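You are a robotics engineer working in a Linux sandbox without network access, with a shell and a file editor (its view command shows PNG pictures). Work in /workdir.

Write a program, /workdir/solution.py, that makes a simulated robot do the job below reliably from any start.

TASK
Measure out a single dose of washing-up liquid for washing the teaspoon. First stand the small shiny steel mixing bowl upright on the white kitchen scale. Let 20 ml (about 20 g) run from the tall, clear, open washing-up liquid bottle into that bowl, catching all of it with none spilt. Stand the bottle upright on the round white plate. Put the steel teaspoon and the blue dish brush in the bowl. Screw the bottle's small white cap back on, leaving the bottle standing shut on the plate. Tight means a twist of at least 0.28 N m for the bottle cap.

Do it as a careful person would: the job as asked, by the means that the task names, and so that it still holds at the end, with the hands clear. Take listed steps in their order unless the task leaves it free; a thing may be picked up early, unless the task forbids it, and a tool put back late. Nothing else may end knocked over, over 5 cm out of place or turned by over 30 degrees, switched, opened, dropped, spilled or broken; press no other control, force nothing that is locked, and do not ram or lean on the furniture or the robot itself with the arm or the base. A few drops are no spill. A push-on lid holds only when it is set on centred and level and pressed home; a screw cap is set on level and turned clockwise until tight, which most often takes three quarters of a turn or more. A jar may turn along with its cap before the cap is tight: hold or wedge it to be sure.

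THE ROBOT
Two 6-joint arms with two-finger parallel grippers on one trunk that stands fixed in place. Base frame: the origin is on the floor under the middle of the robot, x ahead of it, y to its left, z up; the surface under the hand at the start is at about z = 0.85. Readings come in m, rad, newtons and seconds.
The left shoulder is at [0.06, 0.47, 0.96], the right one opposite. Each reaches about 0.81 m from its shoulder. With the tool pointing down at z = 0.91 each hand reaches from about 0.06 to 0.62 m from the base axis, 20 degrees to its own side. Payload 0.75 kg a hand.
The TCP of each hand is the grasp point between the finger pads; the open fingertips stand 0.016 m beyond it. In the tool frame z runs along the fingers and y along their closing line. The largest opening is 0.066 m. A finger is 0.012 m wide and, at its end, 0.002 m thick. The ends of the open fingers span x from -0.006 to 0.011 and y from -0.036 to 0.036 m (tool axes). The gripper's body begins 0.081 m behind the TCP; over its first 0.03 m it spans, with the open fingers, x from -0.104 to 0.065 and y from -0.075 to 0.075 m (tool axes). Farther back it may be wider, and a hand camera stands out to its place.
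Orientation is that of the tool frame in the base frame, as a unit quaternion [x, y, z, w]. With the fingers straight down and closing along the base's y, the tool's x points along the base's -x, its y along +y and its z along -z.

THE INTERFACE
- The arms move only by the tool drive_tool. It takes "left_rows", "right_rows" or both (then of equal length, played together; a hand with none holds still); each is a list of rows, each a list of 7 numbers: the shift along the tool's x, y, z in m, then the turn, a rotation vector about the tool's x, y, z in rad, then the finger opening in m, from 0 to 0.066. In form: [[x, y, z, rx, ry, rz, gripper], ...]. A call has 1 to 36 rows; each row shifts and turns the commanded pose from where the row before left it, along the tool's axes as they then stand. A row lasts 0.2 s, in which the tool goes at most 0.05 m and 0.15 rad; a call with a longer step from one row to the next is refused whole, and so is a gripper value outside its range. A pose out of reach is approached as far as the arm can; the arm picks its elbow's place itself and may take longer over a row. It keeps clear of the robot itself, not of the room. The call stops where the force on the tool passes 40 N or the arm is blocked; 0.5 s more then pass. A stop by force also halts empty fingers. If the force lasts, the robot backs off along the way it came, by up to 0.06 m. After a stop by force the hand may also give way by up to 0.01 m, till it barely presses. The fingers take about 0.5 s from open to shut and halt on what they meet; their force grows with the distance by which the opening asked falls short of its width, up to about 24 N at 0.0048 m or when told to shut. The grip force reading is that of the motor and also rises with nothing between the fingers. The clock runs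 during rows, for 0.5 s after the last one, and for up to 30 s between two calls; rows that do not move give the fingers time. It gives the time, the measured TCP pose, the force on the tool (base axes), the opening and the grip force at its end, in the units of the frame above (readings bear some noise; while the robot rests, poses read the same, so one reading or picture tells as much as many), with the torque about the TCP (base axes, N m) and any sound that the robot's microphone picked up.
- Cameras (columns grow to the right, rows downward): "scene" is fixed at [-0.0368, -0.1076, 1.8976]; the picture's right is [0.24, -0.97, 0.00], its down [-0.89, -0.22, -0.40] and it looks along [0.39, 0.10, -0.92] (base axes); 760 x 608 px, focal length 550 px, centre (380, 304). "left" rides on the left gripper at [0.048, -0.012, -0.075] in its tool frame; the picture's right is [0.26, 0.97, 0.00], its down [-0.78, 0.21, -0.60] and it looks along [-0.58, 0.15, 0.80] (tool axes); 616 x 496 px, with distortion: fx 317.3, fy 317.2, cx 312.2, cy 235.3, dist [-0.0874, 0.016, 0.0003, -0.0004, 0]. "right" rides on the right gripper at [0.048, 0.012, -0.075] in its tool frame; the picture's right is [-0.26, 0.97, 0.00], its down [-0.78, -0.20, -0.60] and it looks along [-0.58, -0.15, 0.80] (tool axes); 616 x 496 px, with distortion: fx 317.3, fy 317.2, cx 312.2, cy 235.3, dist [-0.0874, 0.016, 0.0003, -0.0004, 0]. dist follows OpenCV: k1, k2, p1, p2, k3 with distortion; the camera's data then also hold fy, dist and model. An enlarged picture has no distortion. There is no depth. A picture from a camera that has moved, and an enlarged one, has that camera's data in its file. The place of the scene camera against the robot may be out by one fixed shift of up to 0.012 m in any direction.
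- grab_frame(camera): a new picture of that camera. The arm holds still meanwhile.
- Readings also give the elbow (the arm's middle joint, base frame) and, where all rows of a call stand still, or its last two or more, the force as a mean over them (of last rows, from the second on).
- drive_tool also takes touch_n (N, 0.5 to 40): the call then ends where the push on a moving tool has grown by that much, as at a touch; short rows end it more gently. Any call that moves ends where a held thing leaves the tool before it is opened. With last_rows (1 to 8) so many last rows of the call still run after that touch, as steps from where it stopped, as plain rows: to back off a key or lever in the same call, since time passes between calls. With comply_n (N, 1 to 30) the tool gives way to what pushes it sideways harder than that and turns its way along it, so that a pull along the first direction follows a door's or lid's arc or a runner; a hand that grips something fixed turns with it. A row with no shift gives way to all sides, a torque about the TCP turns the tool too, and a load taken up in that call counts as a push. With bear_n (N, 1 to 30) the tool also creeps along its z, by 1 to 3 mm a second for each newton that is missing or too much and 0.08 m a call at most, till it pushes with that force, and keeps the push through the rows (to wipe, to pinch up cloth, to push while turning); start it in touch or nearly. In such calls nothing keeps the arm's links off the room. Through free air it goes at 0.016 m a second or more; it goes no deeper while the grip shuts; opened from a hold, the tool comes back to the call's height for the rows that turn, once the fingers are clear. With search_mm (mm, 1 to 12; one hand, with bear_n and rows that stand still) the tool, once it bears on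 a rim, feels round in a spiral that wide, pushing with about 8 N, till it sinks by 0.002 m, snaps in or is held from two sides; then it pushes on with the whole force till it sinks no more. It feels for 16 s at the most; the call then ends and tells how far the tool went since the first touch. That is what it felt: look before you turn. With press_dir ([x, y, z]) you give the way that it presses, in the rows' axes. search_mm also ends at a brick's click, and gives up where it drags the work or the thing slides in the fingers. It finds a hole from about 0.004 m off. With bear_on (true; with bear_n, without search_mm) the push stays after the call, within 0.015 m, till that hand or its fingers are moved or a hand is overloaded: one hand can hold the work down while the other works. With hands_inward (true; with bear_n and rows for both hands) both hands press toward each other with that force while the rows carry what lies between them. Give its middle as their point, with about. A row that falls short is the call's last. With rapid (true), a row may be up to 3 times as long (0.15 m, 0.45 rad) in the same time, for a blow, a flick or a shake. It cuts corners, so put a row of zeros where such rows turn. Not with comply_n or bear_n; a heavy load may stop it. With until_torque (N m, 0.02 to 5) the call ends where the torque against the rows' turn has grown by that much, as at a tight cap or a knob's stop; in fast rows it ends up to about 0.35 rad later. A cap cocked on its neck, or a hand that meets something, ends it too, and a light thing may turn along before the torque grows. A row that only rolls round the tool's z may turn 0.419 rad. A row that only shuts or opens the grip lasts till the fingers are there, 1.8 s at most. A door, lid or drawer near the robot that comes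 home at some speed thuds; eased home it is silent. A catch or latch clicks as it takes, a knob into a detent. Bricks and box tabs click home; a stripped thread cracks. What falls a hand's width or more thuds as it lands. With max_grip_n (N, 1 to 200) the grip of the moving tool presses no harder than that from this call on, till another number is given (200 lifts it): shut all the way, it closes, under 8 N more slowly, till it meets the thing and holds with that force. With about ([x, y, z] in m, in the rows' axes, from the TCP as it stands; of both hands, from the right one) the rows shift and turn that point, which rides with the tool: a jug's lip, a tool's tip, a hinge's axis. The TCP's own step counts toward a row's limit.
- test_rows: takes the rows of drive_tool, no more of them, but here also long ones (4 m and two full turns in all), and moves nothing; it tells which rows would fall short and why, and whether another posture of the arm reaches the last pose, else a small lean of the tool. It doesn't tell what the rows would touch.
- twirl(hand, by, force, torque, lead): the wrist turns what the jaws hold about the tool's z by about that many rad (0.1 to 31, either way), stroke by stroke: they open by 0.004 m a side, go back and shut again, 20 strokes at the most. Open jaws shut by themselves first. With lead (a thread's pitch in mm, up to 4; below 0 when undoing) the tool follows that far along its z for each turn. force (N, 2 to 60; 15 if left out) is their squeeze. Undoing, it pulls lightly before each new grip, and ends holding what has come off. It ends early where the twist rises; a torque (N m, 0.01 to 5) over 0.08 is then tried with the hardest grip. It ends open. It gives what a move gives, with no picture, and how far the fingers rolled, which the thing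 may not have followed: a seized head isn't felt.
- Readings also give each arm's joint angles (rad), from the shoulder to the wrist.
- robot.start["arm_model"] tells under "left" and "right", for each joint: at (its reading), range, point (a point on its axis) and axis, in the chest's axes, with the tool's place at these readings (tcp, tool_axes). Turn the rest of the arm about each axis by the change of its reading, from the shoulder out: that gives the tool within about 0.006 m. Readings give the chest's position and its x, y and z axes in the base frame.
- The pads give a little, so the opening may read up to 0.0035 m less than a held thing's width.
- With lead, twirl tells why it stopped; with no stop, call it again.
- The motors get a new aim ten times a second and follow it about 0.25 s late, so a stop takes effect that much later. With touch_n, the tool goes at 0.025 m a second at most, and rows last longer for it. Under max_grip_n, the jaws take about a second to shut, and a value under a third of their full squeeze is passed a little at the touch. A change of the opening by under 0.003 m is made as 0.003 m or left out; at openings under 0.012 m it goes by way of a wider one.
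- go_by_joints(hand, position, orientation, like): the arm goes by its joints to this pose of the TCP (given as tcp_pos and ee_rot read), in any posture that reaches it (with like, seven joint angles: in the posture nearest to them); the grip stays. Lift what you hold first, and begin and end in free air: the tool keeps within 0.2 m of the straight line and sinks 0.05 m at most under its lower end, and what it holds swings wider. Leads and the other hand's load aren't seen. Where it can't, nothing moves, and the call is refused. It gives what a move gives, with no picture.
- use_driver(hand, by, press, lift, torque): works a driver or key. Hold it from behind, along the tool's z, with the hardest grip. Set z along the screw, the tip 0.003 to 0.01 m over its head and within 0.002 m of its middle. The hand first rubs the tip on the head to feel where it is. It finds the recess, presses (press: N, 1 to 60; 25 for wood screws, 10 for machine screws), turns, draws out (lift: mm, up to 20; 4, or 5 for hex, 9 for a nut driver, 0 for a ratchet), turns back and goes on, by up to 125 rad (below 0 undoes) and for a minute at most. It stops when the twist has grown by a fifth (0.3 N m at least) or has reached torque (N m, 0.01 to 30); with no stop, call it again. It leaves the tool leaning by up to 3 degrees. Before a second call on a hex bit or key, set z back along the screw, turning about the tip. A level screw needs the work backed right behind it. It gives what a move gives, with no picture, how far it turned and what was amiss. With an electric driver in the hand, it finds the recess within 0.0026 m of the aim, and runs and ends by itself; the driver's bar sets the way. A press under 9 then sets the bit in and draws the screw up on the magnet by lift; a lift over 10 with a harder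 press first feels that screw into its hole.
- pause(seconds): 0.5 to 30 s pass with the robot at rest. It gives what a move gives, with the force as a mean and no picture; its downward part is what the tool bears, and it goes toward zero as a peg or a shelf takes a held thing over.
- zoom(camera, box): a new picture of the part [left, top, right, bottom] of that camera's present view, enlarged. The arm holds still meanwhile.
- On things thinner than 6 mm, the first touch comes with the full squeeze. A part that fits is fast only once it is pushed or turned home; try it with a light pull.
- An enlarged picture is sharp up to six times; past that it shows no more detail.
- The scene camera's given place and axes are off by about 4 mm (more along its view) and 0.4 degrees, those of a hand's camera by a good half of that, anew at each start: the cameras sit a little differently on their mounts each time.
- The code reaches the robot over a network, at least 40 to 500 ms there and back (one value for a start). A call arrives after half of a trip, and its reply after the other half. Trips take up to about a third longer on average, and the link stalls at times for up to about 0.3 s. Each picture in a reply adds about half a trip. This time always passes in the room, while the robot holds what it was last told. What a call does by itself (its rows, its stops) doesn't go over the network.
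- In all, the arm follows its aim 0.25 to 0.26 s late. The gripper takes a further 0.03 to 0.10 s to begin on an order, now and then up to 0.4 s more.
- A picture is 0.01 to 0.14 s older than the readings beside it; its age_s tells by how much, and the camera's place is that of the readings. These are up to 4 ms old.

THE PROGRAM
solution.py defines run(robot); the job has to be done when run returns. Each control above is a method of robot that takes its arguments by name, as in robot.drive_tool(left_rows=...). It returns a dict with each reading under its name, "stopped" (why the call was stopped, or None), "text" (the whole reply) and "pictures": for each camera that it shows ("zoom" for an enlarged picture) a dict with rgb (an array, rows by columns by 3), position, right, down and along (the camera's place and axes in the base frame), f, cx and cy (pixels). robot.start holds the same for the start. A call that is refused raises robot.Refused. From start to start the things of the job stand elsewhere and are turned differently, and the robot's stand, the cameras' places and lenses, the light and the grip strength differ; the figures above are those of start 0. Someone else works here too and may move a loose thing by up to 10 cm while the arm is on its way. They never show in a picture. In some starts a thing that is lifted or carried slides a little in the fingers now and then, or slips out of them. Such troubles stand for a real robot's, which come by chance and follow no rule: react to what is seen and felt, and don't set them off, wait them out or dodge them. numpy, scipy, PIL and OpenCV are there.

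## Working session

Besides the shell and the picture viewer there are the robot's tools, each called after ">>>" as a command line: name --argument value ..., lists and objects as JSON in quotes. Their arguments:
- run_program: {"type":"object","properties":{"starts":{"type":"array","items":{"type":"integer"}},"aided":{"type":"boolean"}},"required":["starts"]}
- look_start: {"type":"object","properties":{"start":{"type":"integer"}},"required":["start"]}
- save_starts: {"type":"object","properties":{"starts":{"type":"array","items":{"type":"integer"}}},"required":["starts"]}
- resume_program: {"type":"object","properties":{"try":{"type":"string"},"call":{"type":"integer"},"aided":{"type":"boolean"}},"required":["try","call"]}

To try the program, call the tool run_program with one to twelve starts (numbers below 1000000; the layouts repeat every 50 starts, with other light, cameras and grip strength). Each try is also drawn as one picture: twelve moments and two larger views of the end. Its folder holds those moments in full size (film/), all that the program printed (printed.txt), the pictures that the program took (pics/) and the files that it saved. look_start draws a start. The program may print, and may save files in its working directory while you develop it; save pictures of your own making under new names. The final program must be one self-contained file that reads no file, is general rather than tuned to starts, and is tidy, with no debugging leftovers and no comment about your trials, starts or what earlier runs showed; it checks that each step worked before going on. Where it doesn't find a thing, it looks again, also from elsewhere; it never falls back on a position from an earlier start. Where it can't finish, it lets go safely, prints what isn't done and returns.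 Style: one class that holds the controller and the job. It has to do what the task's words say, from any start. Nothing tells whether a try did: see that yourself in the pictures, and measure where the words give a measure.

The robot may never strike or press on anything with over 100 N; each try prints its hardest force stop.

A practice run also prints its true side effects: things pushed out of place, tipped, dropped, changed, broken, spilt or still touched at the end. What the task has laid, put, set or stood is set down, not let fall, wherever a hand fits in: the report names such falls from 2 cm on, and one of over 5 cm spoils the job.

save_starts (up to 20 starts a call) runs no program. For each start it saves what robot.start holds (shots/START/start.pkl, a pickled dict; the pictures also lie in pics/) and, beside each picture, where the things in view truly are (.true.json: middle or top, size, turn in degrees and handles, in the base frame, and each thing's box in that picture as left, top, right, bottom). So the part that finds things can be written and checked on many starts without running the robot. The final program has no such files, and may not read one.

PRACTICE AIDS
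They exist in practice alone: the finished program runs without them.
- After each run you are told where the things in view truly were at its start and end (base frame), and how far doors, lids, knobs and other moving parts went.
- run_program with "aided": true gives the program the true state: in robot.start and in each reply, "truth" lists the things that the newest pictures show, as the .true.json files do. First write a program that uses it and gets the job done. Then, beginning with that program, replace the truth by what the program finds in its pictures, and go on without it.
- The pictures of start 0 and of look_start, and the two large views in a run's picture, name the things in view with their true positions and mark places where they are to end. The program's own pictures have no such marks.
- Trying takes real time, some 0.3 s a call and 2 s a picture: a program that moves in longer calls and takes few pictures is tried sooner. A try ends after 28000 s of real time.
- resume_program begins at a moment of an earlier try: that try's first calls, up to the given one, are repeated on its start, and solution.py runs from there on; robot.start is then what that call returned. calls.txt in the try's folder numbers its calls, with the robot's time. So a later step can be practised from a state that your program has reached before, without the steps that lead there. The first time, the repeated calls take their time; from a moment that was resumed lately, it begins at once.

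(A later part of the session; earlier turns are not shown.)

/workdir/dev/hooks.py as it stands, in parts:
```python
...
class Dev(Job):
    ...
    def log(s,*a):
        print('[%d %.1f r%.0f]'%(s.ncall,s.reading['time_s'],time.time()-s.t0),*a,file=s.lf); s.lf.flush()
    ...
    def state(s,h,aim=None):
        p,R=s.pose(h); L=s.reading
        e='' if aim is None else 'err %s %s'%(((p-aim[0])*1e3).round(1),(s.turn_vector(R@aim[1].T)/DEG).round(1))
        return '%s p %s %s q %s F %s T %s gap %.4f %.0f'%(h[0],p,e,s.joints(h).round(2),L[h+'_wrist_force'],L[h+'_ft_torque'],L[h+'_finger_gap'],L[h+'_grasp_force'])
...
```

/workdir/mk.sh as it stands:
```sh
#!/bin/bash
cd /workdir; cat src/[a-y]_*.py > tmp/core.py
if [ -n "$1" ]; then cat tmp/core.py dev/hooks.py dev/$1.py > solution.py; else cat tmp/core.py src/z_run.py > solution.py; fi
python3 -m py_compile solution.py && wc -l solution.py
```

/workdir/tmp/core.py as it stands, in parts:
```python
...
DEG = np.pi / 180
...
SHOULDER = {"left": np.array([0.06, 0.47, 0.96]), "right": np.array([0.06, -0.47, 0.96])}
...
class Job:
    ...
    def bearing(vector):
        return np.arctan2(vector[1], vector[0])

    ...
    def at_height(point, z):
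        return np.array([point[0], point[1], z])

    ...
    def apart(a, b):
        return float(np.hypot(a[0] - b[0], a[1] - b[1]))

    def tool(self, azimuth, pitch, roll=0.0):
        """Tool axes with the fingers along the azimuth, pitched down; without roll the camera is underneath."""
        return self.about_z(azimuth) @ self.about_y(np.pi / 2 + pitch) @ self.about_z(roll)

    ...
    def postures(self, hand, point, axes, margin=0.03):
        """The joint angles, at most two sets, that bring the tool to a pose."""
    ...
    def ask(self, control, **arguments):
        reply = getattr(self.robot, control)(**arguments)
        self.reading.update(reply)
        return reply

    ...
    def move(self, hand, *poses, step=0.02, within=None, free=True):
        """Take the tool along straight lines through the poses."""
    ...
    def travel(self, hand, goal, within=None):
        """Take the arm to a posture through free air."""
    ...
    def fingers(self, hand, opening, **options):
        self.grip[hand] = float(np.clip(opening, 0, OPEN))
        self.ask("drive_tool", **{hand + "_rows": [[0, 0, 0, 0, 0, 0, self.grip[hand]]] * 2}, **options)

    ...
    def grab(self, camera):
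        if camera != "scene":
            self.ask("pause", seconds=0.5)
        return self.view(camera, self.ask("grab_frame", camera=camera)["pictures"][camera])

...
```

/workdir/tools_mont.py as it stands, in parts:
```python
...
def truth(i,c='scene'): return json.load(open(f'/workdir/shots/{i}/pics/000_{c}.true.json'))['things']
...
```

View /workdir/start0/pics/000_scene.png

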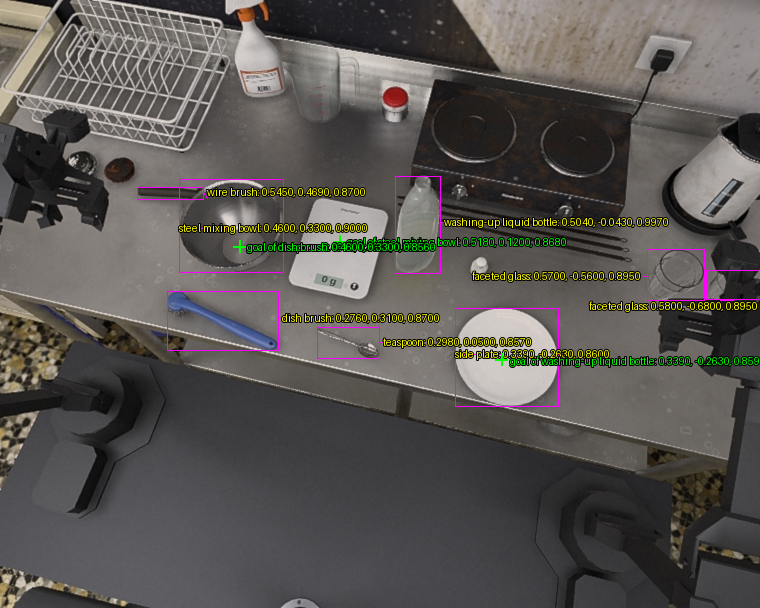

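```bash
cd /workdir && ls runs && cat runs/015_start5/log.txt | cut -c1-330 | head -80; cat tools_mont.py
```

```text
003_start0
004_start0
005_start22
006_start22
007_start2
007_start28
007_start30
008_start2
009_start5
010_start5
011_start5
012_start5
013_start5
014_start5
015_start5
[211 260.7 r3] r p [ 0.375  -0.2748  1.1422]  q [ 0.56  0.08  1.2   0.    1.86 -0.09] F [-6.7, -5.0, -5.4] T [0.22, -0.16, 0.03] gap 0.0453 0
[213 261.7 r5] TRUTH cap [[0.373, -0.284, 1.152], 126.0, 0] bottle [[0.373, -0.284, 1.003], 19.0, 0] rel 107.0
[214 263.0 r6]   fingers 0 r p [ 0.375  -0.2746  1.1421]  q [ 0.56  0.08  1.2   0.    1.86 -0.1 ] F [-2.8, -3.6, -0.3] T [-0.22, 0.0, -0.07] gap 0.0320 24
[216 264.0 r8] TRUTH cap [[0.369, -0.278, 1.153], 127.0, 1] bottle [[0.371, -0.281, 1.003], 19.0, 1] rel 108.0
[217 267.7 r12]    call drive_tool {'bear_n': 12, 'bear_on': True} stopped: None | right joints allow a turn about the tool's z of: [2.967, -2.967]
[217 267.7 r12] r p [ 0.3752 -0.2759  1.1416]  q [ 0.55  0.04  1.24 -0.    1.81 -0.1 ] F [11.8, 6.3, 31.6] T [-0.2, 0.48, 0.06] gap 0.0320 24
[219 268.7 r14] TRUTH cap [[0.369, -0.279, 1.153], 127.0, 1] bottle [[0.371, -0.281, 1.003], 19.0, 1] rel 108.0
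[220 270.5 r16]    call drive_tool {'bear_n': 12, 'bear_on': True} stopped: None | right joints allow a turn about the tool's z of: [2.967, -3.142]
[220 270.5 r16] r p [ 0.3748 -0.2762  1.1361]  q [ 0.55  0.04  1.27 -0.    1.79  0.04] F [3.3, 0.7, 23.0] T [0.08, -0.01, 0.19] gap 0.0301 24
[222 271.5 r17] TRUTH cap [[0.369, -0.279, 1.153], 121.0, 1] bottle [[0.37, -0.282, 1.003], 14.0, 1] rel 107.0
[223 273.2 r19]    call drive_tool {'bear_n': 12, 'bear_on': True} stopped: None | right joints allow a turn about the tool's z of: [2.793, -3.142]
[223 273.2 r19] r p [ 0.3741 -0.2765  1.136 ]  q [ 0.55  0.03  1.28 -0.    1.78  0.19] F [-5.9, -5.6, 9.0] T [0.3, -0.25, 0.13] gap 0.0299 24
[225 274.2 r21] TRUTH cap [[0.368, -0.278, 1.153], 113.0, 2] bottle [[0.368, -0.282, 1.003], 7.0, 1] rel 106.0
[226 275.9 r23]    call drive_tool {'bear_n': 12, 'bear_on': True} stopped: None | right joints allow a turn about the tool's z of: [2.618, -3.316]
[226 275.9 r23] r p [ 0.3744 -0.277   1.1294]  q [ 0.55  0.03  1.3  -0.    1.76  0.34] F [0.2, -0.4, 17.2] T [-0.18, -0.01, 0.15] gap 0.0283 24
[228 277.0 r25] TRUTH cap [[0.368, -0.278, 1.153], 108.0, 2] bottle [[0.368, -0.282, 1.003], 2.0, 1] rel 106.0
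[229 279.6 r28]    call drive_tool {'bear_n': 20, 'bear_on': True} stopped: stopped in row 10 (right hand): the force on the tool passed its limit at 40 N (the readings are from after the stop); the commanded pose is now the measured one | right joints allow a turn about the tool's z of: [2.618, -3.316] ; stops so far: 1, the ha
[229 279.6 r28] r p [ 0.3753 -0.2779  1.1281]  q [ 0.55  0.02  1.32 -0.01  1.74  0.36] F [0.9, 1.2, 1.8] T [-0.08, -0.06, -0.03] gap 0.0283 24
[231 280.6 r30] TRUTH cap [[0.369, -0.279, 1.153], 109.0, 1] bottle [[0.368, -0.282, 1.003], 3.0, 1] rel 106.0
[232 282.3 r32]    call drive_tool {'bear_n': 20, 'bear_on': True} stopped: None | right joints allow a turn about the tool's z of: [2.443, -3.491] ; stops so far: 1, the hardest at 40 N
[232 282.3 r32] r p [ 0.3751 -0.2814  1.1279]  q [ 0.55 -0.02  1.37 -0.02  1.68  0.49] F [5.0, 1.4, 25.0] T [-0.42, 0.01, 0.09] gap 0.0281 24
[234 283.3 r34] TRUTH cap [[0.369, -0.282, 1.152], 102.0, 0] bottle [[0.368, -0.282, 1.003], -3.0, 0] rel 105.0
[235 284.9 r36]    call drive_tool {'bear_n': 20, 'bear_on': True} stopped: None | right joints allow a turn about the tool's z of: [2.269, -3.665] ; stops so far: 1, the hardest at 40 N
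[235 284.9 r36] r p [ 0.3754 -0.2811  1.1274]  q [ 0.55 -0.02  1.38 -0.02  1.68  0.64] F [6.4, 3.9, 27.8] T [-0.87, 0.07, 0.15] gap 0.0281 24
[237 286.0 r38] TRUTH cap [[0.369, -0.281, 1.152], 96.0, 0] bottle [[0.369, -0.28, 1.003], -9.0, 0] rel 105.0
[238 287.6 r40]    call drive_tool {'bear_n': 20, 'bear_on': True} stopped: None | right joints allow a turn about the tool's z of: [2.094, -3.84] ; stops so far: 1, the hardest at 40 N
[238 287.6 r40] r p [ 0.3759 -0.2805  1.1256]  q [ 0.55 -0.03  1.39 -0.02  1.66  0.78] F [5.5, 1.6, 28.0] T [-0.55, 0.19, 0.26] gap 0.0283 24
[240 288.7 r42] TRUTH cap [[0.37, -0.28, 1.152], 91.0, 0] bottle [[0.37, -0.279, 1.003], -14.0, 0] rel 105.0
[241 289.9 r43]    call drive_tool {'bear_n': 30, 'bear_on': True} stopped: stopped in row 3 (right hand): the force on the tool passed its limit at 40 N (the readings are from after the stop); the commanded pose is now the measured one | right joints allow a turn about the tool's z of: [2.094, -3.84] ; stops so far: 2, the hard
[241 289.9 r43] r p [ 0.3758 -0.2805  1.1253]  q [ 0.55 -0.03  1.4  -0.02  1.65  0.8 ] F [-1.5, -0.5, 0.5] T [-0.13, -0.04, -0.04] gap 0.0288 24
[243 290.9 r45] TRUTH cap [[0.37, -0.28, 1.153], 91.0, 0] bottle [[0.37, -0.279, 1.003], -14.0, 1] rel 105.0
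[244 292.9 r48]    call drive_tool {'bear_n': 30, 'bear_on': True} stopped: stopped in row 5 (right hand): the force on the tool passed its limit at 40 N (the readings are from after the stop); the commanded pose is now the measured one | right joints allow a turn about the tool's z of: [2.094, -4.014] ; stops so far: 3, the har
[244 292.9 r48] r p [ 0.3774 -0.2817  1.1243]  q [ 0.55 -0.08  1.46 -0.02  1.57  0.93] F [-0.8, 1.9, 5.1] T [-0.31, 0.1, -0.11] gap 0.0308 25
[246 294.0 r49] TRUTH cap [[0.372, -0.28, 1.153], 86.0, 1] bottle [[0.372, -0.278, 1.003], -19.0, 1] rel 105.0
import pickle, numpy as np, cv2, sys, json
def load(i): return pickle.load(open(f'/workdir/shots/{i}/start.pkl','rb'))
def truth(i,c='scene'): return json.load(open(f'/workdir/shots/{i}/pics/000_{c}.true.json'))['things']
def mont(ims, cols, name):
    h=max(i.shape[0] for i in ims); w=max(i.shape[1] for i in ims)
    rows=(len(ims)+cols-1)//cols
    M=np.zeros((rows*h,cols*w,3),np.uint8)
    for k,im in enumerate(ims):
        if im.ndim==2: im=np.dstack([im]*3)
        M[k//cols*h:k//cols*h+im.shape[0],k%cols*w:k%cols*w+im.shape[1]]=im
    cv2.imwrite(name,M[...,::-1])
def proj(p,P):
    d=np.asarray(P,float)-np.asarray(p['position']); z=d@np.asarray(p['along'])
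    x=d@np.asarray(p['right'])/z; y=d@np.asarray(p['down'])/z
    if 'dist' in p and p['dist'] is not None:
        k1,k2,p1,p2,k3=p['dist']; r2=x*x+y*y; k=1+k1*r2+k2*r2*r2+k3*r2**3
        x,y=x*k+2*p1*x*y+p2*(r2+2*x*x), y*k+p1*(r2+2*y*y)+2*p2*x*y
    return np.stack([p['cx']+p['f']*x,p['cy']+p.get('fy',p['f'])*y],-1)
def topview(p,z=0.85,x0=0.15,x1=0.85,y0=-0.6,y1=0.65,res=0.002):
    X,Y=np.meshgrid(np.arange(x1,x0,-res),np.arange(y1,y0,-res),indexing='ij')
    uv=proj(p,np.stack([X,Y,np.full_like(X,z)],-1)).astype(np.float32)
    return cv2.remap(p['rgb'],uv[...,0],uv[...,1],cv2.INTER_CUBIC)
```

```bash
cd /workdir && cat > tmp/t1.py <<'E'
from dev.off import *
rows=[]
for i in range(40):
    T={t['name']:t for t in truth(i)}
    g=lambda n,k='centre': np.array(T[n].get(k) or T[n].get('top')) if n in T else np.full(3,np.nan)
    p=g('side plate'); pan=g('kitchen scale pan','top'); sp=g('teaspoon'); b=g('washing-up liquid bottle')
    dl=np.hypot(*(p-SHOULDER['left'])[:2]); dr=np.hypot(*(p-SHOULDER['right'])[:2])
    rows.append((dl,i,dr,p[:2],pan[:2],(p-pan)[:2],sp[:2],b[:2],T['washing-up liquid bottle']['yaw']))
for r in sorted(rows,key=lambda r:r[0]): print('%.3f #%2d dr %.3f'%r[:3],'plate',r[3],'pan',r[4],'rel',r[5],'spoon',r[6],'bottle',r[7],r[8])
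print(truth(0)[0]); print([t['name'] for t in truth(0)])
E
PYTHONPATH=. python3 tmp/t1.py
```

```text
Traceback (most recent call last):
  File "/workdir/tmp/t1.py", line 1, in <module>
    from dev.off import *
  File "/workdir/dev/off.py", line 2, in <module>
    import sys,glob,pickle,numpy as np,cv2,os,time
ModuleNotFoundError: No module named 'cv2'
```

```bash
cd /workdir && echo $PYTHONPATH; cat > py <<'E'
#!/bin/bash
cd /workdir; PYTHONPATH=$PYTHONPATH:/workdir exec python3 "$@"
E
chmod +x py; ./py tmp/t1.py
```

```text
0.704 # 8 dr 0.382 plate [ 0.316 -0.186] pan [0.518 0.12 ] rel [-0.202 -0.306] spoon [0.297 0.054] bottle [ 0.548 -0.071] -13.0
0.725 #31 dr 0.452 plate [ 0.399 -0.171] pan [0.568 0.12 ] rel [-0.169 -0.291] spoon [0.345 0.079] bottle [ 0.608 -0.044] 37.0
0.736 #30 dr 0.436 plate [ 0.392 -0.187] pan [0.568 0.17 ] rel [-0.176 -0.357] spoon [0.425 0.022] bottle [0.562 0.009] -107.0
0.748 # 6 dr 0.417 plate [ 0.382 -0.205] pan [0.568 0.12 ] rel [-0.186 -0.325] spoon [0.347 0.07 ] bottle [ 0.43  -0.027] -25.0
0.749 # 2 dr 0.439 plate [ 0.403 -0.196] pan [0.568 0.17 ] rel [-0.165 -0.366] spoon [0.337 0.093] bottle [0.524 0.007] -135.0
0.759 #23 dr 0.423 plate [ 0.395 -0.211] pan [0.568 0.17 ] rel [-0.173 -0.381] spoon [ 0.341 -0.016] bottle [ 0.529 -0.047] -98.0
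0.769 #20 dr 0.356 plate [ 0.338 -0.247] pan [0.518 0.12 ] rel [-0.18  -0.367] spoon [0.291 0.045] bottle [ 0.425 -0.069] 136.0
0.784 # 0 dr 0.347 plate [ 0.339 -0.263] pan [0.518 0.12 ] rel [-0.179 -0.383] spoon [0.298 0.05 ] bottle [ 0.504 -0.043] 121.0
0.786 # 9 dr 0.393 plate [ 0.383 -0.247] pan [0.568 0.17 ] rel [-0.185 -0.417] spoon [0.314 0.069] bottle [ 0.448 -0.045] 119.0
0.788 #28 dr 0.398 plate [ 0.389 -0.246] pan [0.568 0.17 ] rel [-0.179 -0.416] spoon [0.358 0.054] bottle [0.559 0.023] 129.0
0.789 #33 dr 0.349 plate [ 0.343 -0.266] pan [0.518 0.12 ] rel [-0.175 -0.386] spoon [ 0.285 -0.021] bottle [ 0.411 -0.032] 107.0
0.792 #32 dr 0.359 plate [ 0.355 -0.265] pan [0.518 0.12 ] rel [-0.163 -0.385] spoon [ 0.294 -0.022] bottle [ 0.52  -0.063] -65.0
0.805 #12 dr 0.382 plate [ 0.384 -0.267] pan [0.568 0.12 ] rel [-0.184 -0.387] spoon [0.33  0.012] bottle [ 0.441 -0.039] 106.0
0.809 #35 dr 0.326 plate [ 0.333 -0.292] pan [0.518 0.12 ] rel [-0.185 -0.412] spoon [ 0.366 -0.047] bottle [ 0.497 -0.043] -17.0
0.810 #21 dr 0.366 plate [ 0.372 -0.278] pan [0.568 0.07 ] rel [-0.196 -0.348] spoon [ 0.35  -0.014] bottle [ 0.457 -0.086] 128.0
0.813 # 5 dr 0.370 plate [ 0.377 -0.279] pan [0.568 0.12 ] rel [-0.191 -0.399] spoon [ 0.365 -0.012] bottle [ 0.475 -0.071] 12.0
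0.821 #29 dr 0.376 plate [ 0.386 -0.283] pan [0.568 0.07 ] rel [-0.182 -0.353] spoon [ 0.356 -0.044] bottle [ 0.403 -0.125] -11.0
0.824 #24 dr 0.383 plate [ 0.394 -0.283] pan [0.568 0.07 ] rel [-0.174 -0.353] spoon [ 0.341 -0.024] bottle [ 0.593 -0.101] 143.0
0.831 #22 dr 0.411 plate [ 0.423 -0.278] pan [0.618 0.12 ] rel [-0.195 -0.398] spoon [0.372 0.031] bottle [ 0.464 -0.058] -126.0
0.841 #11 dr 0.475 plate [ 0.484 -0.256] pan [0.618 0.07 ] rel [-0.134 -0.326] spoon [ 0.424 -0.035] bottle [ 0.604 -0.078] 73.0
0.846 #17 dr 0.341 plate [ 0.366 -0.319] pan [0.518 0.02 ] rel [-0.152 -0.339] spoon [ 0.318 -0.029] bottle [ 0.441 -0.155] -166.0
0.850 #39 dr 0.409 plate [ 0.43  -0.295] pan [0.618 0.12 ] rel [-0.188 -0.415] spoon [0.359 0.014] bottle [ 0.448 -0.097] 114.0
0.851 #15 dr 0.363 plate [ 0.388 -0.315] pan [0.568 0.07 ] rel [-0.18  -0.385] spoon [ 0.394 -0.086] bottle [ 0.609 -0.098] -106.0
0.853 #38 dr 0.356 plate [ 0.383 -0.32 ] pan [0.568 0.07 ] rel [-0.185 -0.39 ] spoon [0.349 0.004] bottle [ 0.584 -0.162] 16.0
0.858 #36 dr 0.362 plate [ 0.39  -0.322] pan [0.568 0.07 ] rel [-0.178 -0.392] spoon [ 0.338 -0.074] bottle [ 0.515 -0.15 ] 175.0
0.860 #14 dr 0.394 plate [ 0.421 -0.311] pan [0.568 0.12 ] rel [-0.147 -0.431] spoon [0.363 0.017] bottle [ 0.567 -0.056] -42.0
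0.865 #19 dr 0.358 plate [ 0.389 -0.33 ] pan [0.568 0.07 ] rel [-0.179 -0.4  ] spoon [0.344 0.037] bottle [ 0.394 -0.074] 146.0
0.866 #34 dr 0.432 plate [ 0.457 -0.3  ] pan [0.618 0.07 ] rel [-0.161 -0.37 ] spoon [ 0.403 -0.023] bottle [ 0.507 -0.097] -74.0
0.874 #26 dr 0.388 plate [ 0.42  -0.326] pan [0.618 0.12 ] rel [-0.198 -0.446] spoon [0.367 0.013] bottle [ 0.596 -0.08 ] 104.0
0.881 # 3 dr 0.351 plate [ 0.389 -0.347] pan [0.568 0.07 ] rel [-0.179 -0.417] spoon [ 0.348 -0.08 ] bottle [ 0.477 -0.082] -17.0
0.885 #10 dr 0.377 plate [ 0.414 -0.341] pan [0.568 0.02 ] rel [-0.154 -0.361] spoon [ 0.347 -0.008] bottle [ 0.377 -0.151] -13.0
0.888 # 7 dr 0.407 plate [ 0.443 -0.331] pan [0.618 0.12 ] rel [-0.175 -0.451] spoon [0.397 0.08 ] bottle [ 0.395 -0.075] 31.0
0.888 # 4 dr 0.380 plate [ 0.418 -0.343] pan [0.518 0.12 ] rel [-0.1   -0.463] spoon [0.307 0.059] bottle [ 0.324 -0.068] 67.0
0.892 #37 dr 0.299 plate [ 0.344 -0.376] pan [0.518 0.07 ] rel [-0.174 -0.446] spoon [0.299 0.03 ] bottle [ 0.516 -0.115] -104.0
0.911 #16 dr 0.425 plate [ 0.466 -0.345] pan [0.618 0.07 ] rel [-0.152 -0.415] spoon [ 0.369 -0.005] bottle [ 0.403 -0.171] 52.0
0.922 #27 dr 0.488 plate [ 0.526 -0.325] pan [0.618 0.12 ] rel [-0.092 -0.445] spoon [ 0.383 -0.075] bottle [ 0.603 -0.029] -178.0
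0.968 # 1 dr 0.451 plate [ 0.504 -0.39 ] pan [0.618 0.07 ] rel [-0.114 -0.46 ] spoon [ 0.386 -0.039] bottle [ 0.663 -0.125] -166.0
0.970 #13 dr 0.444 plate [ 0.498 -0.395] pan [0.618 0.07 ] rel [-0.12  -0.465] spoon [ 0.39  -0.018] bottle [ 0.49 -0.09] -82.0
0.974 #25 dr 0.375 plate [ 0.433 -0.43 ] pan [0.568 0.02 ] rel [-0.135 -0.45 ] spoon [ 0.347 -0.132] bottle [ 0.603 -0.148] 44.0
0.997 #18 dr 0.362 plate [ 0.422 -0.459] pan [0.568 0.02 ] rel [-0.146 -0.479] spoon [ 0.347 -0.107] bottle [ 0.557 -0.192] 83.0
{'name': 'steel mixing bowl', 'centre': [0.46, 0.33, 0.9], 'size': [0.208, 0.205, 0.1], 'yaw': -90.0, 'tilt': 0, 'foot_top_z': [0.85, 0.95], 'box': [179, 179, 283, 272]}
['steel mixing bowl', 'kitchen scale pan', 'washing-up liquid bottle', 'side plate', 'teaspoon', 'dish brush', 'wire brush', 'faceted glass', 'faceted glass']
```

```bash
cd /workdir
cat > dev/x6.py <<'E'
def both(s):
    s.grab('right'); a=s.now.get('bottle cap',{}); b=s.now.get('washing-up liquid bottle',{})
    if not b: s.grab('scene'); b=s.now.get('washing-up liquid bottle',{})
    s.log('TRUTH cap',[a.get(k) for k in('centre','yaw','tilt')],'bottle',[b.get(k) for k in('centre','yaw','tilt')],'rel',(a['yaw']-b['yaw'])%180)
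    return a,b
def run(robot):
    s=Dev(robot,'014_start5/state_on'); B='washing-up liquid bottle'; h='right'; s.ncall=210
    s.ask('drive_tool',right_rows=[[0,0,0,0,0,0,0]]*2+[[0,0,0,0,0,0,0.045]]*3+[[0,0,0,0,0,-0.3,0.045]]*12); s.log(s.state(h))
    s.fingers(h,0); a,b=both(s)
    s.ask('drive_tool',right_rows=[[0,0,0,0,0,0.1,0]]*15); s.log(s.state(h)); a,b=both(s)
    c=np.array(b['centre']); h='left'; az=s.bearing(c-SHOULDER[h]); R=s.tool(az,0); far=s.apart(c,SHOULDER[h]); p=s.at_height(c,0.98)-(far-0.799)*R[:,2]
    s.log('far',far,az/DEG,s.postures(h,p,R))
    pre=p-0.08*R[:,2]
    s.travel(h,[q for q in s.postures(h,pre,R) if q[4]<0][0],0.002); v=s.grab(h); s.grab('scene')
    s.move(h,(p,R),step=0.008,within=0.0015); both(s); s.fingers(h,0); both(s); s.grab(h)
    h='right'
    for i in range(8):
        o=s.ask('drive_tool',right_rows=[[0,0,0,0,0,0.02,0]]*4+[[0,0,0,0,0,0,0]]*2); s.log(s.state(h)); s.log(s.state('left')); a,b=both(s)
        if o['stopped'] or a['tilt']>10 or s.reading['right_ft_torque'][2]>0.55: break
    s.fingers(h,0.045); both(s)
    o=s.ask('twirl',hand=h,by=1.5,torque=0.4,lead=3.7,force=30); s.log(s.state(h)); both(s)
E
./mk.sh x6
```

```text
701 solution.py
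```

>>> resume_program --try "014_start5" --call 210 --aided true

```text
start 5: the program ran to its end; ended at 348 s after 57 calls; force stops 0; side effects: dish soap is still touched; picture: runs/016_start5/film.png
truly, at the start (base frame, m): steel mixing bowl middle [0.51, 0.33, 0.9], turned -90.0 degrees; kitchen scale pan top [0.568, 0.12, 0.868], turned -90.0 degrees; washing-up liquid bottle middle [0.475, -0.071, 0.997], turned 12.0 degrees; side plate middle [0.377, -0.279, 0.86], turned 95.0 degrees; teaspoon middle [0.365, -0.012, 0.857], turned -109.0 degrees; dish brush middle [0.324, 0.368, 0.87], turned 80.0 degrees; wire brush middle [0.595, 0.469, 0.87], turned -86.0 degrees; faceted glass middle [0.62, -0.56, 0.895], turned -90.0 degrees
truly, at the end (base frame, m): steel mixing bowl middle [0.51, 0.33, 0.9], turned -90.0 degrees; kitchen scale pan top [0.568, 0.12, 0.868], turned -90.0 degrees; washing-up liquid bottle middle [0.362, -0.275, 1.008], turned -68.0 degrees; side plate middle [0.377, -0.279, 0.86], turned 95.0 degrees; teaspoon middle [0.365, -0.012, 0.857], turned -109.0 degrees; dish brush middle [0.324, 0.368, 0.87], turned 80.0 degrees; bottle cap middle [0.356, -0.26, 1.156], turned 24.0 degrees; darkened flat skewer middle [0.672, -0.239, 0.851], turned -90.0 degrees; darkened flat skewer middle [0.693, -0.233, 0.851], turned -90.0 degrees; kitchen scale tare button middle [0.464, 0.065, 0.869], slid to -0.0 (shut 0.0, open 0.002); darkened flat skewer middle [0.714, -0.227, 0.851], turned -90.0 degrees; right hot plate heat dial middle [0.733, -0.335, 0.893], turned to 210.0 degrees (shut 210.0, open 0.0); faceted glass middle [0.62, -0.56, 0.895], turned -90.0 degrees; left hot plate heat dial middle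 [0.733, -0.105, 0.893], turned to 210.0 degrees (shut 210.0, open 0.0)
truly, parts that move: right hot plate heat dial turns from 210 (shut) to 0 (open) degrees: 210 at the start, 210 to 210 on the way, 210 at the end; kitchen scale tare button slides from 0 (shut) to 2 (open) mm: -0 at the start, -0 to -0 on the way, -0 at the end; left hot plate heat dial turns from 210 (shut) to 0 (open) degrees: 210 at the start, 210 to 210 on the way, 210 at the end
```

```bash
cd /workdir && cut -c1-420 runs/016_start5/log.txt | sed 's/right joints allow[^;]*//'
```

```text
[211 261.5 r3] r p [ 0.3747 -0.2749  1.1422]  q [ 0.55  0.08  1.2   0.    1.86 -1.29] F [-11.4, -6.4, -8.3] T [0.11, -0.34, -0.06] gap 0.0453 0
[212 262.6 r5]   fingers 0 r p [ 0.3742 -0.2755  1.1427]  q [ 0.55  0.08  1.2   0.    1.87 -1.3 ] F [-8.8, -6.0, -0.6] T [0.07, -0.05, 0.08] gap 0.0324 24
[214 263.7 r7] TRUTH cap [[0.375, -0.283, 1.153], 127.0, 0] bottle [[0.374, -0.284, 1.003], 19.0, 0] rel 108.0
[215 267.3 r11] r p [ 0.3746 -0.2746  1.143 ]  q [0.56 0.08 1.19 0.   1.86 0.19] F [3.3, 3.3, 10.6] T [-0.34, 0.29, 0.1] gap 0.0317 24
[217 268.4 r14] TRUTH cap [[0.366, -0.278, 1.152], 42.0, 0] bottle [[0.365, -0.278, 1.003], -65.0, 0] rel 107.0
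[217 268.4 r14] far 0.8077926714200866 -67.81662430891916 [array([ 1.1836,  1.1937,  0.493 ,  0.    , -0.1159, -0.    ])]
[218 276.0 r24]   drive 35 l p [ 0.3324 -0.1954  0.9791] err [ 0.9  0.4 -0.9] [0.3 0.2 0.2] q [ 1.18  0.8   1.28  0.01 -0.5  -0.01] F [-4.7, 17.0, 4.2] T [0.32, 0.11, -0.02] gap 0.0660 0
[222 279.8 r32]   drive 10 l p [ 0.3624 -0.2699  0.9773] err [ 0.8 -0.  -2.7] [ 0.7  0.1 -0.1] q [ 1.18  1.21  0.47 -0.03 -0.09  0.03] F [-8.6, 28.6, 2.3] T [-0.2, -0.05, -0.02] gap 0.0660 0
[223 280.6 r33]   drive 1 l p [ 0.3612 -0.2712  0.9786] err [-0.3 -0.2 -0.6] [ 0.6 -1.   0.1] q [ 1.18  1.21  0.46  0.   -0.1  -0.02] F [-2.7, 10.9, 4.2] T [0.37, 0.07, -0.01] gap 0.0660 0
[224 281.3 r34]   drive 1 l p [ 0.3609 -0.2713  0.979 ] err [-1.2 -0.7 -0.5] [ 0.8 -1.7 -0.2] q [ 1.19  1.21  0.46  0.   -0.1  -0.04] F [2.6, -1.8, -3.9] T [0.12, 0.06, -0.01] gap 0.0660 0
[225 282.1 r35]   drive 1 l p [ 0.3601 -0.2721  0.9849] err [-1.5 -1.3  5.5] [-0.4 -1.  -0.4] q [ 1.19  1.21  0.45 -0.03 -0.1   0.02] F [-2.0, 6.8, -3.5] T [0.26, 0.18, 0.05] gap 0.0660 0
[226 283.0 r36]   drive 1 l p [ 0.3602 -0.2713  0.9782] err [-1.7 -0.7 -1.1] [ 0.  -1.2 -0.2] q [ 1.19  1.21  0.47 -0.03 -0.12  0.01] F [5.7, -12.7, -6.3] T [0.05, -0.01, -0.02] gap 0.0660 0
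[227 283.8 r37]   drive 1 l p [ 0.3605 -0.271   0.975 ] err [-1.1 -0.3 -4.9] [ 0.9 -0.3 -0.1] q [ 1.19  1.21  0.47 -0.01 -0.1   0.  ] F [9.5, -28.0, -6.2] T [-0.33, -0.15, 0.02] gap 0.0660 0
[228 284.6 r38]   drive 1 l p [ 0.3606 -0.271   0.9752] err [-1.  -0.2 -4.2] [ 0.5  0.1 -0.1] q [ 1.19  1.21  0.47 -0.   -0.1   0.  ] F [4.5, -8.9, -4.7] T [0.14, 0.01, 0.01] gap 0.0660 0
[229 285.3 r39]   drive 1 l p [ 0.3604 -0.2711  0.9756] err [-1.3 -0.3 -4.6] [ 0.4  0.4 -0.1] q [ 1.19  1.21  0.47  0.01 -0.1  -0.  ] F [2.7, -3.9, -5.7] T [-0.11, -0.08, -0.06] gap 0.0660 0
[230 286.1 r40]   drive 1 l p [ 0.3604 -0.2711  0.976 ] err [-1.6 -0.5 -3.8] [ 0.4  0.4 -0.1] q [ 1.19  1.21  0.47  0.01 -0.1  -0.  ] F [3.8, -8.5, -4.0] T [0.0, -0.05, 0.01] gap 0.0660 0
[232 287.1 r42] TRUTH cap [[0.366, -0.278, 1.152], 42.0, 0] bottle [[0.366, -0.278, 1.003], -65.0, 0] rel 107.0
[233 288.9 r44]   fingers 0 l p [ 0.3621 -0.2705  0.9769]  q [ 1.18  1.21  0.47 -0.04 -0.1   0.04] F [6.5, -22.9, -0.2] T [0.31, 0.23, 0.13] gap 0.0414 24
[235 289.9 r47] TRUTH cap [[0.366, -0.278, 1.153], 42.0, 0] bottle [[0.365, -0.278, 1.003], -65.0, 0] rel 107.0
[238 292.9 r52] r p [ 0.375  -0.2748  1.1432]  q [ 0.56  0.08  1.2  -0.    1.86  0.26] F [0.4, -1.2, 6.5] T [-0.15, 0.15, 0.23] gap 0.0315 24
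[238 292.9 r52] l p [ 0.362  -0.2704  0.9769]  q [ 1.18  1.21  0.47 -0.04 -0.1   0.04] F [3.9, -16.1, 0.1] T [0.14, 0.18, -0.15] gap 0.0414 24
[240 294.0 r54] TRUTH cap [[0.366, -0.277, 1.152], 39.0, 0] bottle [[0.365, -0.278, 1.003], -66.0, 0] rel 105.0
[241 295.8 r57] r p [ 0.3752 -0.2752  1.1433]  q [ 0.56  0.08  1.2  -0.    1.86  0.34] F [-2.4, -3.1, 0.5] T [-0.28, -0.07, 0.3] gap 0.0315 24
[241 295.8 r57] l p [ 0.3621 -0.2703  0.9769]  q [ 1.18  1.21  0.47 -0.04 -0.1   0.04] F [3.4, -13.2, -0.1] T [0.16, 0.14, -0.25] gap 0.0414 23
[243 296.9 r59] TRUTH cap [[0.366, -0.277, 1.152], 35.0, 0] bottle [[0.365, -0.278, 1.003], -66.0, 0] rel 101.0
[244 298.7 r62] r p [ 0.3753 -0.2752  1.1432]  q [ 0.56  0.08  1.2  -0.    1.86  0.42] F [7.7, 4.0, 15.8] T [-0.36, 0.3, 0.34] gap 0.0315 24
[244 298.7 r62] l p [ 0.3621 -0.2703  0.9769]  q [ 1.18  1.21  0.47 -0.04 -0.1   0.04] F [3.2, -9.9, -0.4] T [-0.02, 0.14, -0.27] gap 0.0412 23
[246 299.8 r65] TRUTH cap [[0.366, -0.277, 1.152], 32.0, 1] bottle [[0.365, -0.277, 1.003], -67.0, 1] rel 99.0
[247 301.6 r68] r p [ 0.3755 -0.2753  1.1431]  q [ 0.56  0.07  1.2  -0.    1.86  0.5 ] F [8.5, 2.8, 15.2] T [-0.38, 0.29, 0.39] gap 0.0313 24
[247 301.6 r68] l p [ 0.3621 -0.2702  0.977 ]  q [ 1.18  1.21  0.47 -0.04 -0.1   0.05] F [2.8, -8.7, 0.5] T [0.0, 0.1, -0.27] gap 0.0412 23
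[249 302.6 r71] TRUTH cap [[0.366, -0.276, 1.152], 29.0, 1] bottle [[0.365, -0.277, 1.003], -67.0, 1] rel 96.0
[250 304.5 r73] r p [ 0.3752 -0.2756  1.1431]  q [0.55 0.07 1.2  0.   1.86 0.57] F [1.3, 0.5, 8.9] T [-0.36, 0.27, 0.44] gap 0.0313 24
[250 304.5 r73] l p [ 0.3619 -0.2704  0.977 ]  q [ 1.18  1.21  0.47 -0.04 -0.1   0.04] F [2.1, -6.8, 0.1] T [0.0, 0.09, -0.38] gap 0.0412 24
[252 305.6 r76] TRUTH cap [[0.366, -0.276, 1.152], 27.0, 1] bottle [[0.365, -0.277, 1.003], -68.0, 1] rel 95.0
[253 307.4 r79] r p [ 0.3755 -0.2759  1.1431]  q [ 0.55  0.07  1.2  -0.    1.86  0.65] F [-3.9, -3.0, 1.6] T [-0.18, -0.1, 0.45] gap 0.0315 24
[253 307.4 r79] l p [ 0.3617 -0.2704  0.9772]  q [ 1.18  1.21  0.47 -0.04 -0.1   0.05] F [1.8, -4.4, 0.6] T [-0.05, 0.08, -0.38] gap 0.0412 24
[255 308.6 r81] TRUTH cap [[0.365, -0.275, 1.153], 24.0, 1] bottle [[0.364, -0.277, 1.003], -68.0, 1] rel 92.0
[256 310.4 r84] r p [ 0.3761 -0.2764  1.1431]  q [ 0.55  0.07  1.2  -0.    1.86  0.73] F [2.4, -2.1, 6.3] T [-0.15, 0.06, 0.4] gap 0.0315 24
[256 310.4 r84] l p [ 0.3615 -0.2706  0.977 ]  q [ 1.18  1.21  0.47 -0.04 -0.1   0.04] F [1.6, -3.6, 0.7] T [0.04, 0.07, -0.35] gap 0.0412 23
[258 311.4 r87] TRUTH cap [[0.365, -0.275, 1.153], 24.0, 1] bottle [[0.364, -0.277, 1.003], -68.0, 1] rel 92.0
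[259 313.3 r90] r p [ 0.3764 -0.2777  1.1432]  q [ 0.55  0.07  1.2  -0.01  1.86  0.82] F [5.3, -0.4, 11.7] T [-0.33, 0.36, 0.28] gap 0.0306 24
[259 313.3 r90] l p [ 0.3613 -0.2707  0.9771]  q [ 1.18  1.21  0.47 -0.04 -0.1   0.04] F [0.7, -2.6, -0.6] T [-0.05, 0.06, -0.19] gap 0.0412 23
[261 314.4 r92] TRUTH cap [[0.364, -0.275, 1.153], 24.0, 1] bottle [[0.364, -0.277, 1.003], -68.0, 1] rel 92.0
[262 316.0 r94]   fingers 0.045 r p [ 0.3763 -0.2774  1.1432]  q [ 0.55  0.07  1.2  -0.    1.86  0.82] F [-1.2, 0.2, -0.3] T [-0.12, 0.06, -0.05] gap 0.0446 0
[264 317.1 r96] TRUTH cap [[0.364, -0.275, 1.153], 24.0, 1] bottle [[0.364, -0.277, 1.004], -68.0, 1] rel 92.0
[265 346.9 r124]    call twirl {'hand': 'right', 'by': 1.5, 'torque': 0.4, 'lead': 3.7, 'force': 30} stopped: the force on the tool changed by as much as was asked; the commanded pose is now the measured one | stopped: the force on the tool changed by as much as was asked; the commanded pose is now the measured one ; fingers rolled: 0.471 ; strokes: 1
[265 346.9 r124] r p [ 0.3762 -0.2771  1.1852]  q [ 0.55  0.15  0.94 -0.    2.05  2.1 ] F [-3.4, -3.1, -10.0] T [0.16, -0.31, -0.05] gap 0.0660 0
[267 348.0 r126] TRUTH cap [[0.356, -0.26, 1.156], 24.0, 6] bottle [[0.362, -0.275, 1.008], -68.0, 6] rel 92.0
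```

View /workdir/runs/016_start5/film.png

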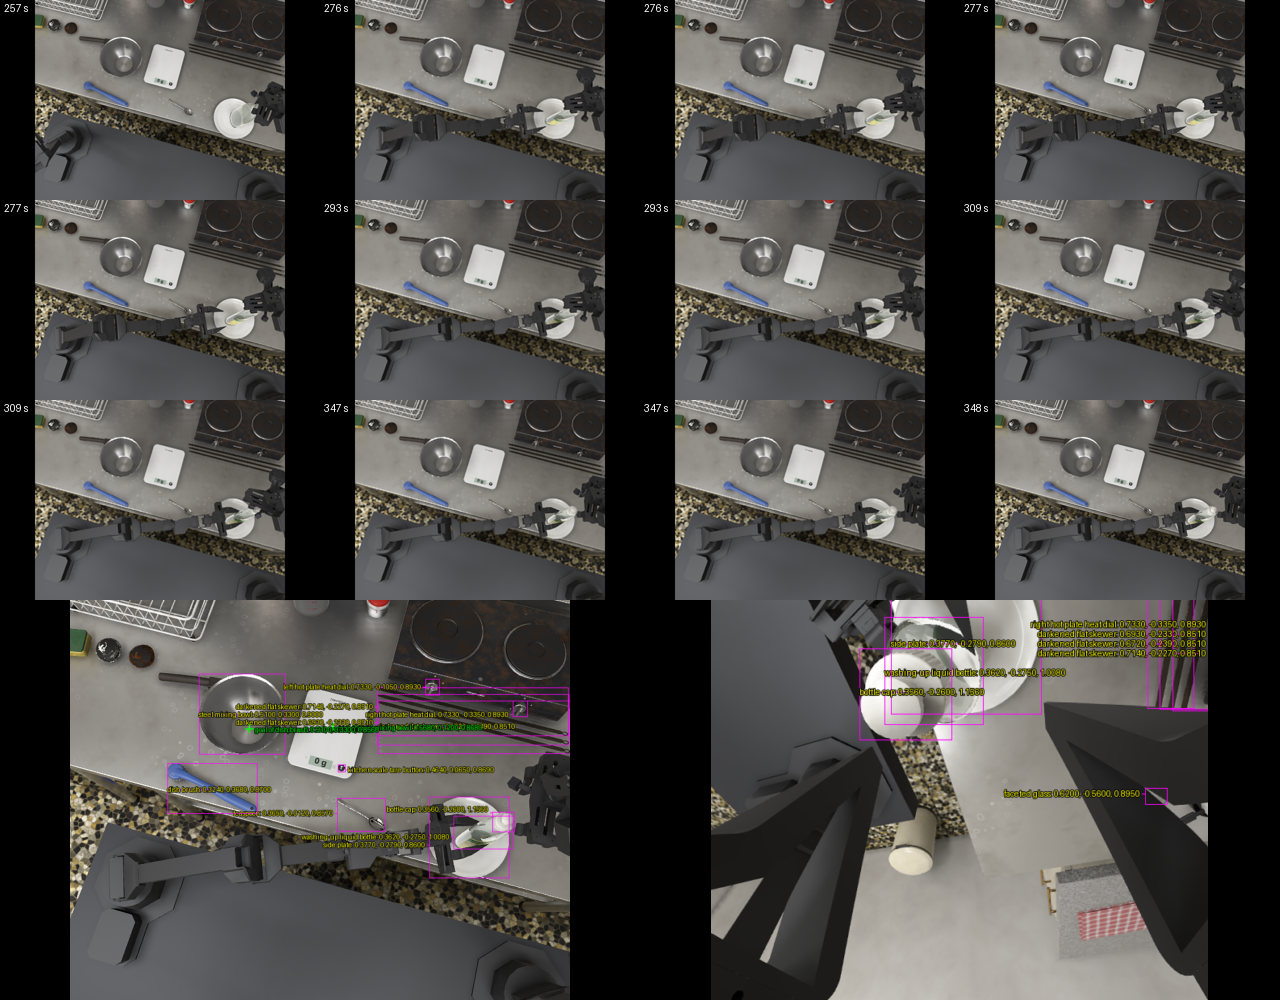

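```bash
cd /workdir
ls runs/003_start0/pics/*.png | wc -l; ls runs/003_start0/pics/*.png | xargs -n1 basename | tr '\n' ' '; cat dev/e4.py; ls runs/006_start22 | head; 
```

```text
14
000_left.png 000_right.png 000_scene.png 001_zoom.png 002_zoom.png 003_zoom.png 004_zoom.png 005_zoom.png 021_right.png 022_scene.png 024_right.png 026_right.png 031_right.png 032_scene.png def run(robot):
    x=X(robot); x.pics={'scene':x.grab('scene')}
    pan=np.array(T(x,'kitchen scale pan')['top']); bt=T(x,'washing-up liquid bottle'); disp=pan+[-0.104,0,0]
    h='right'; c=np.array(bt['centre']); az=D(bt['yaw']%180); R=tool(az,D(0)); p=np.array([c[0],c[1],0.995])+0.008*dirv(az)
    q=[s for s in ik(h,p-R[:,2]*0.11+EZ*0.06,R) if s[4]<0]; print(q)
    x.joints(h,p-R[:,2]*0.11+EZ*0.06,R,q[0],tag='pre0')
    x.move(h,p-R[:,2]*0.09,R,tag='pre'); settle(x,h,p-R[:,2]*0.09,R); tr(x,'washing-up liquid bottle',h); zoomat(x,'scene',c,0.16)
    x.move(h,p,R,v=0.012,tag='at'); settle(x,h,p,R); tr(x,'washing-up liquid bottle',h); zoomat(x,'scene',c,0.16)
    x.move(h,g=0,n=1,tag='shut'); tr(x,'washing-up liquid bottle',h)
    x.move(h,p+EZ*0.09,R,v=0.012,tag='lift'); tr(x,'washing-up liquid bottle',h)
    a=D(14); up=1.143-0.995; M=pan+[0,-0.01,0.17]
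    def pour(th):
        Rr=rv(-dirv(a)*th); return M-Rr@EZ*up+0.008*dirv(a),Rr@tool(a,0)
    p9=pour(D(90))[0]; p0=np.array([p9[0]-0.02,p9[1]-0.02,1.075])
    print('ik',ik(h,p0,tool(a,0)),ik(h,*pour(D(90))))
    x.move(h,p0,tool(a,0),v=0.02,w=0.08,tag='upright'); tr(x,'washing-up liquid bottle')
    x.move(h,pour(D(70))[0]+EZ*0.06,pour(D(70))[1],v=0.02,w=0.08,tag='70'); tr(x,'washing-up liquid bottle')
    x.move(h,*pour(D(76)),tag='76'); tr(x,'washing-up liquid bottle'); x.grab(h); x.grab('left'); zoomat(x,'left',disp,0.04)
    for th in range(78,98,2):
        x.move(h,*pour(D(th)),tag=str(th)); zoomat(x,'left',disp,0.04); x.call('pause',seconds=1); zoomat(x,'left',disp,0.04); tr(x,'washing-up liquid bottle','left')
000_scene.pkl
001_right.pkl
002_zscene.pkl
003_right.pkl
004_zscene.pkl
005_right.pkl
006_right.pkl
007_scene.pkl
008_scene.pkl
009_scene.pkl
```

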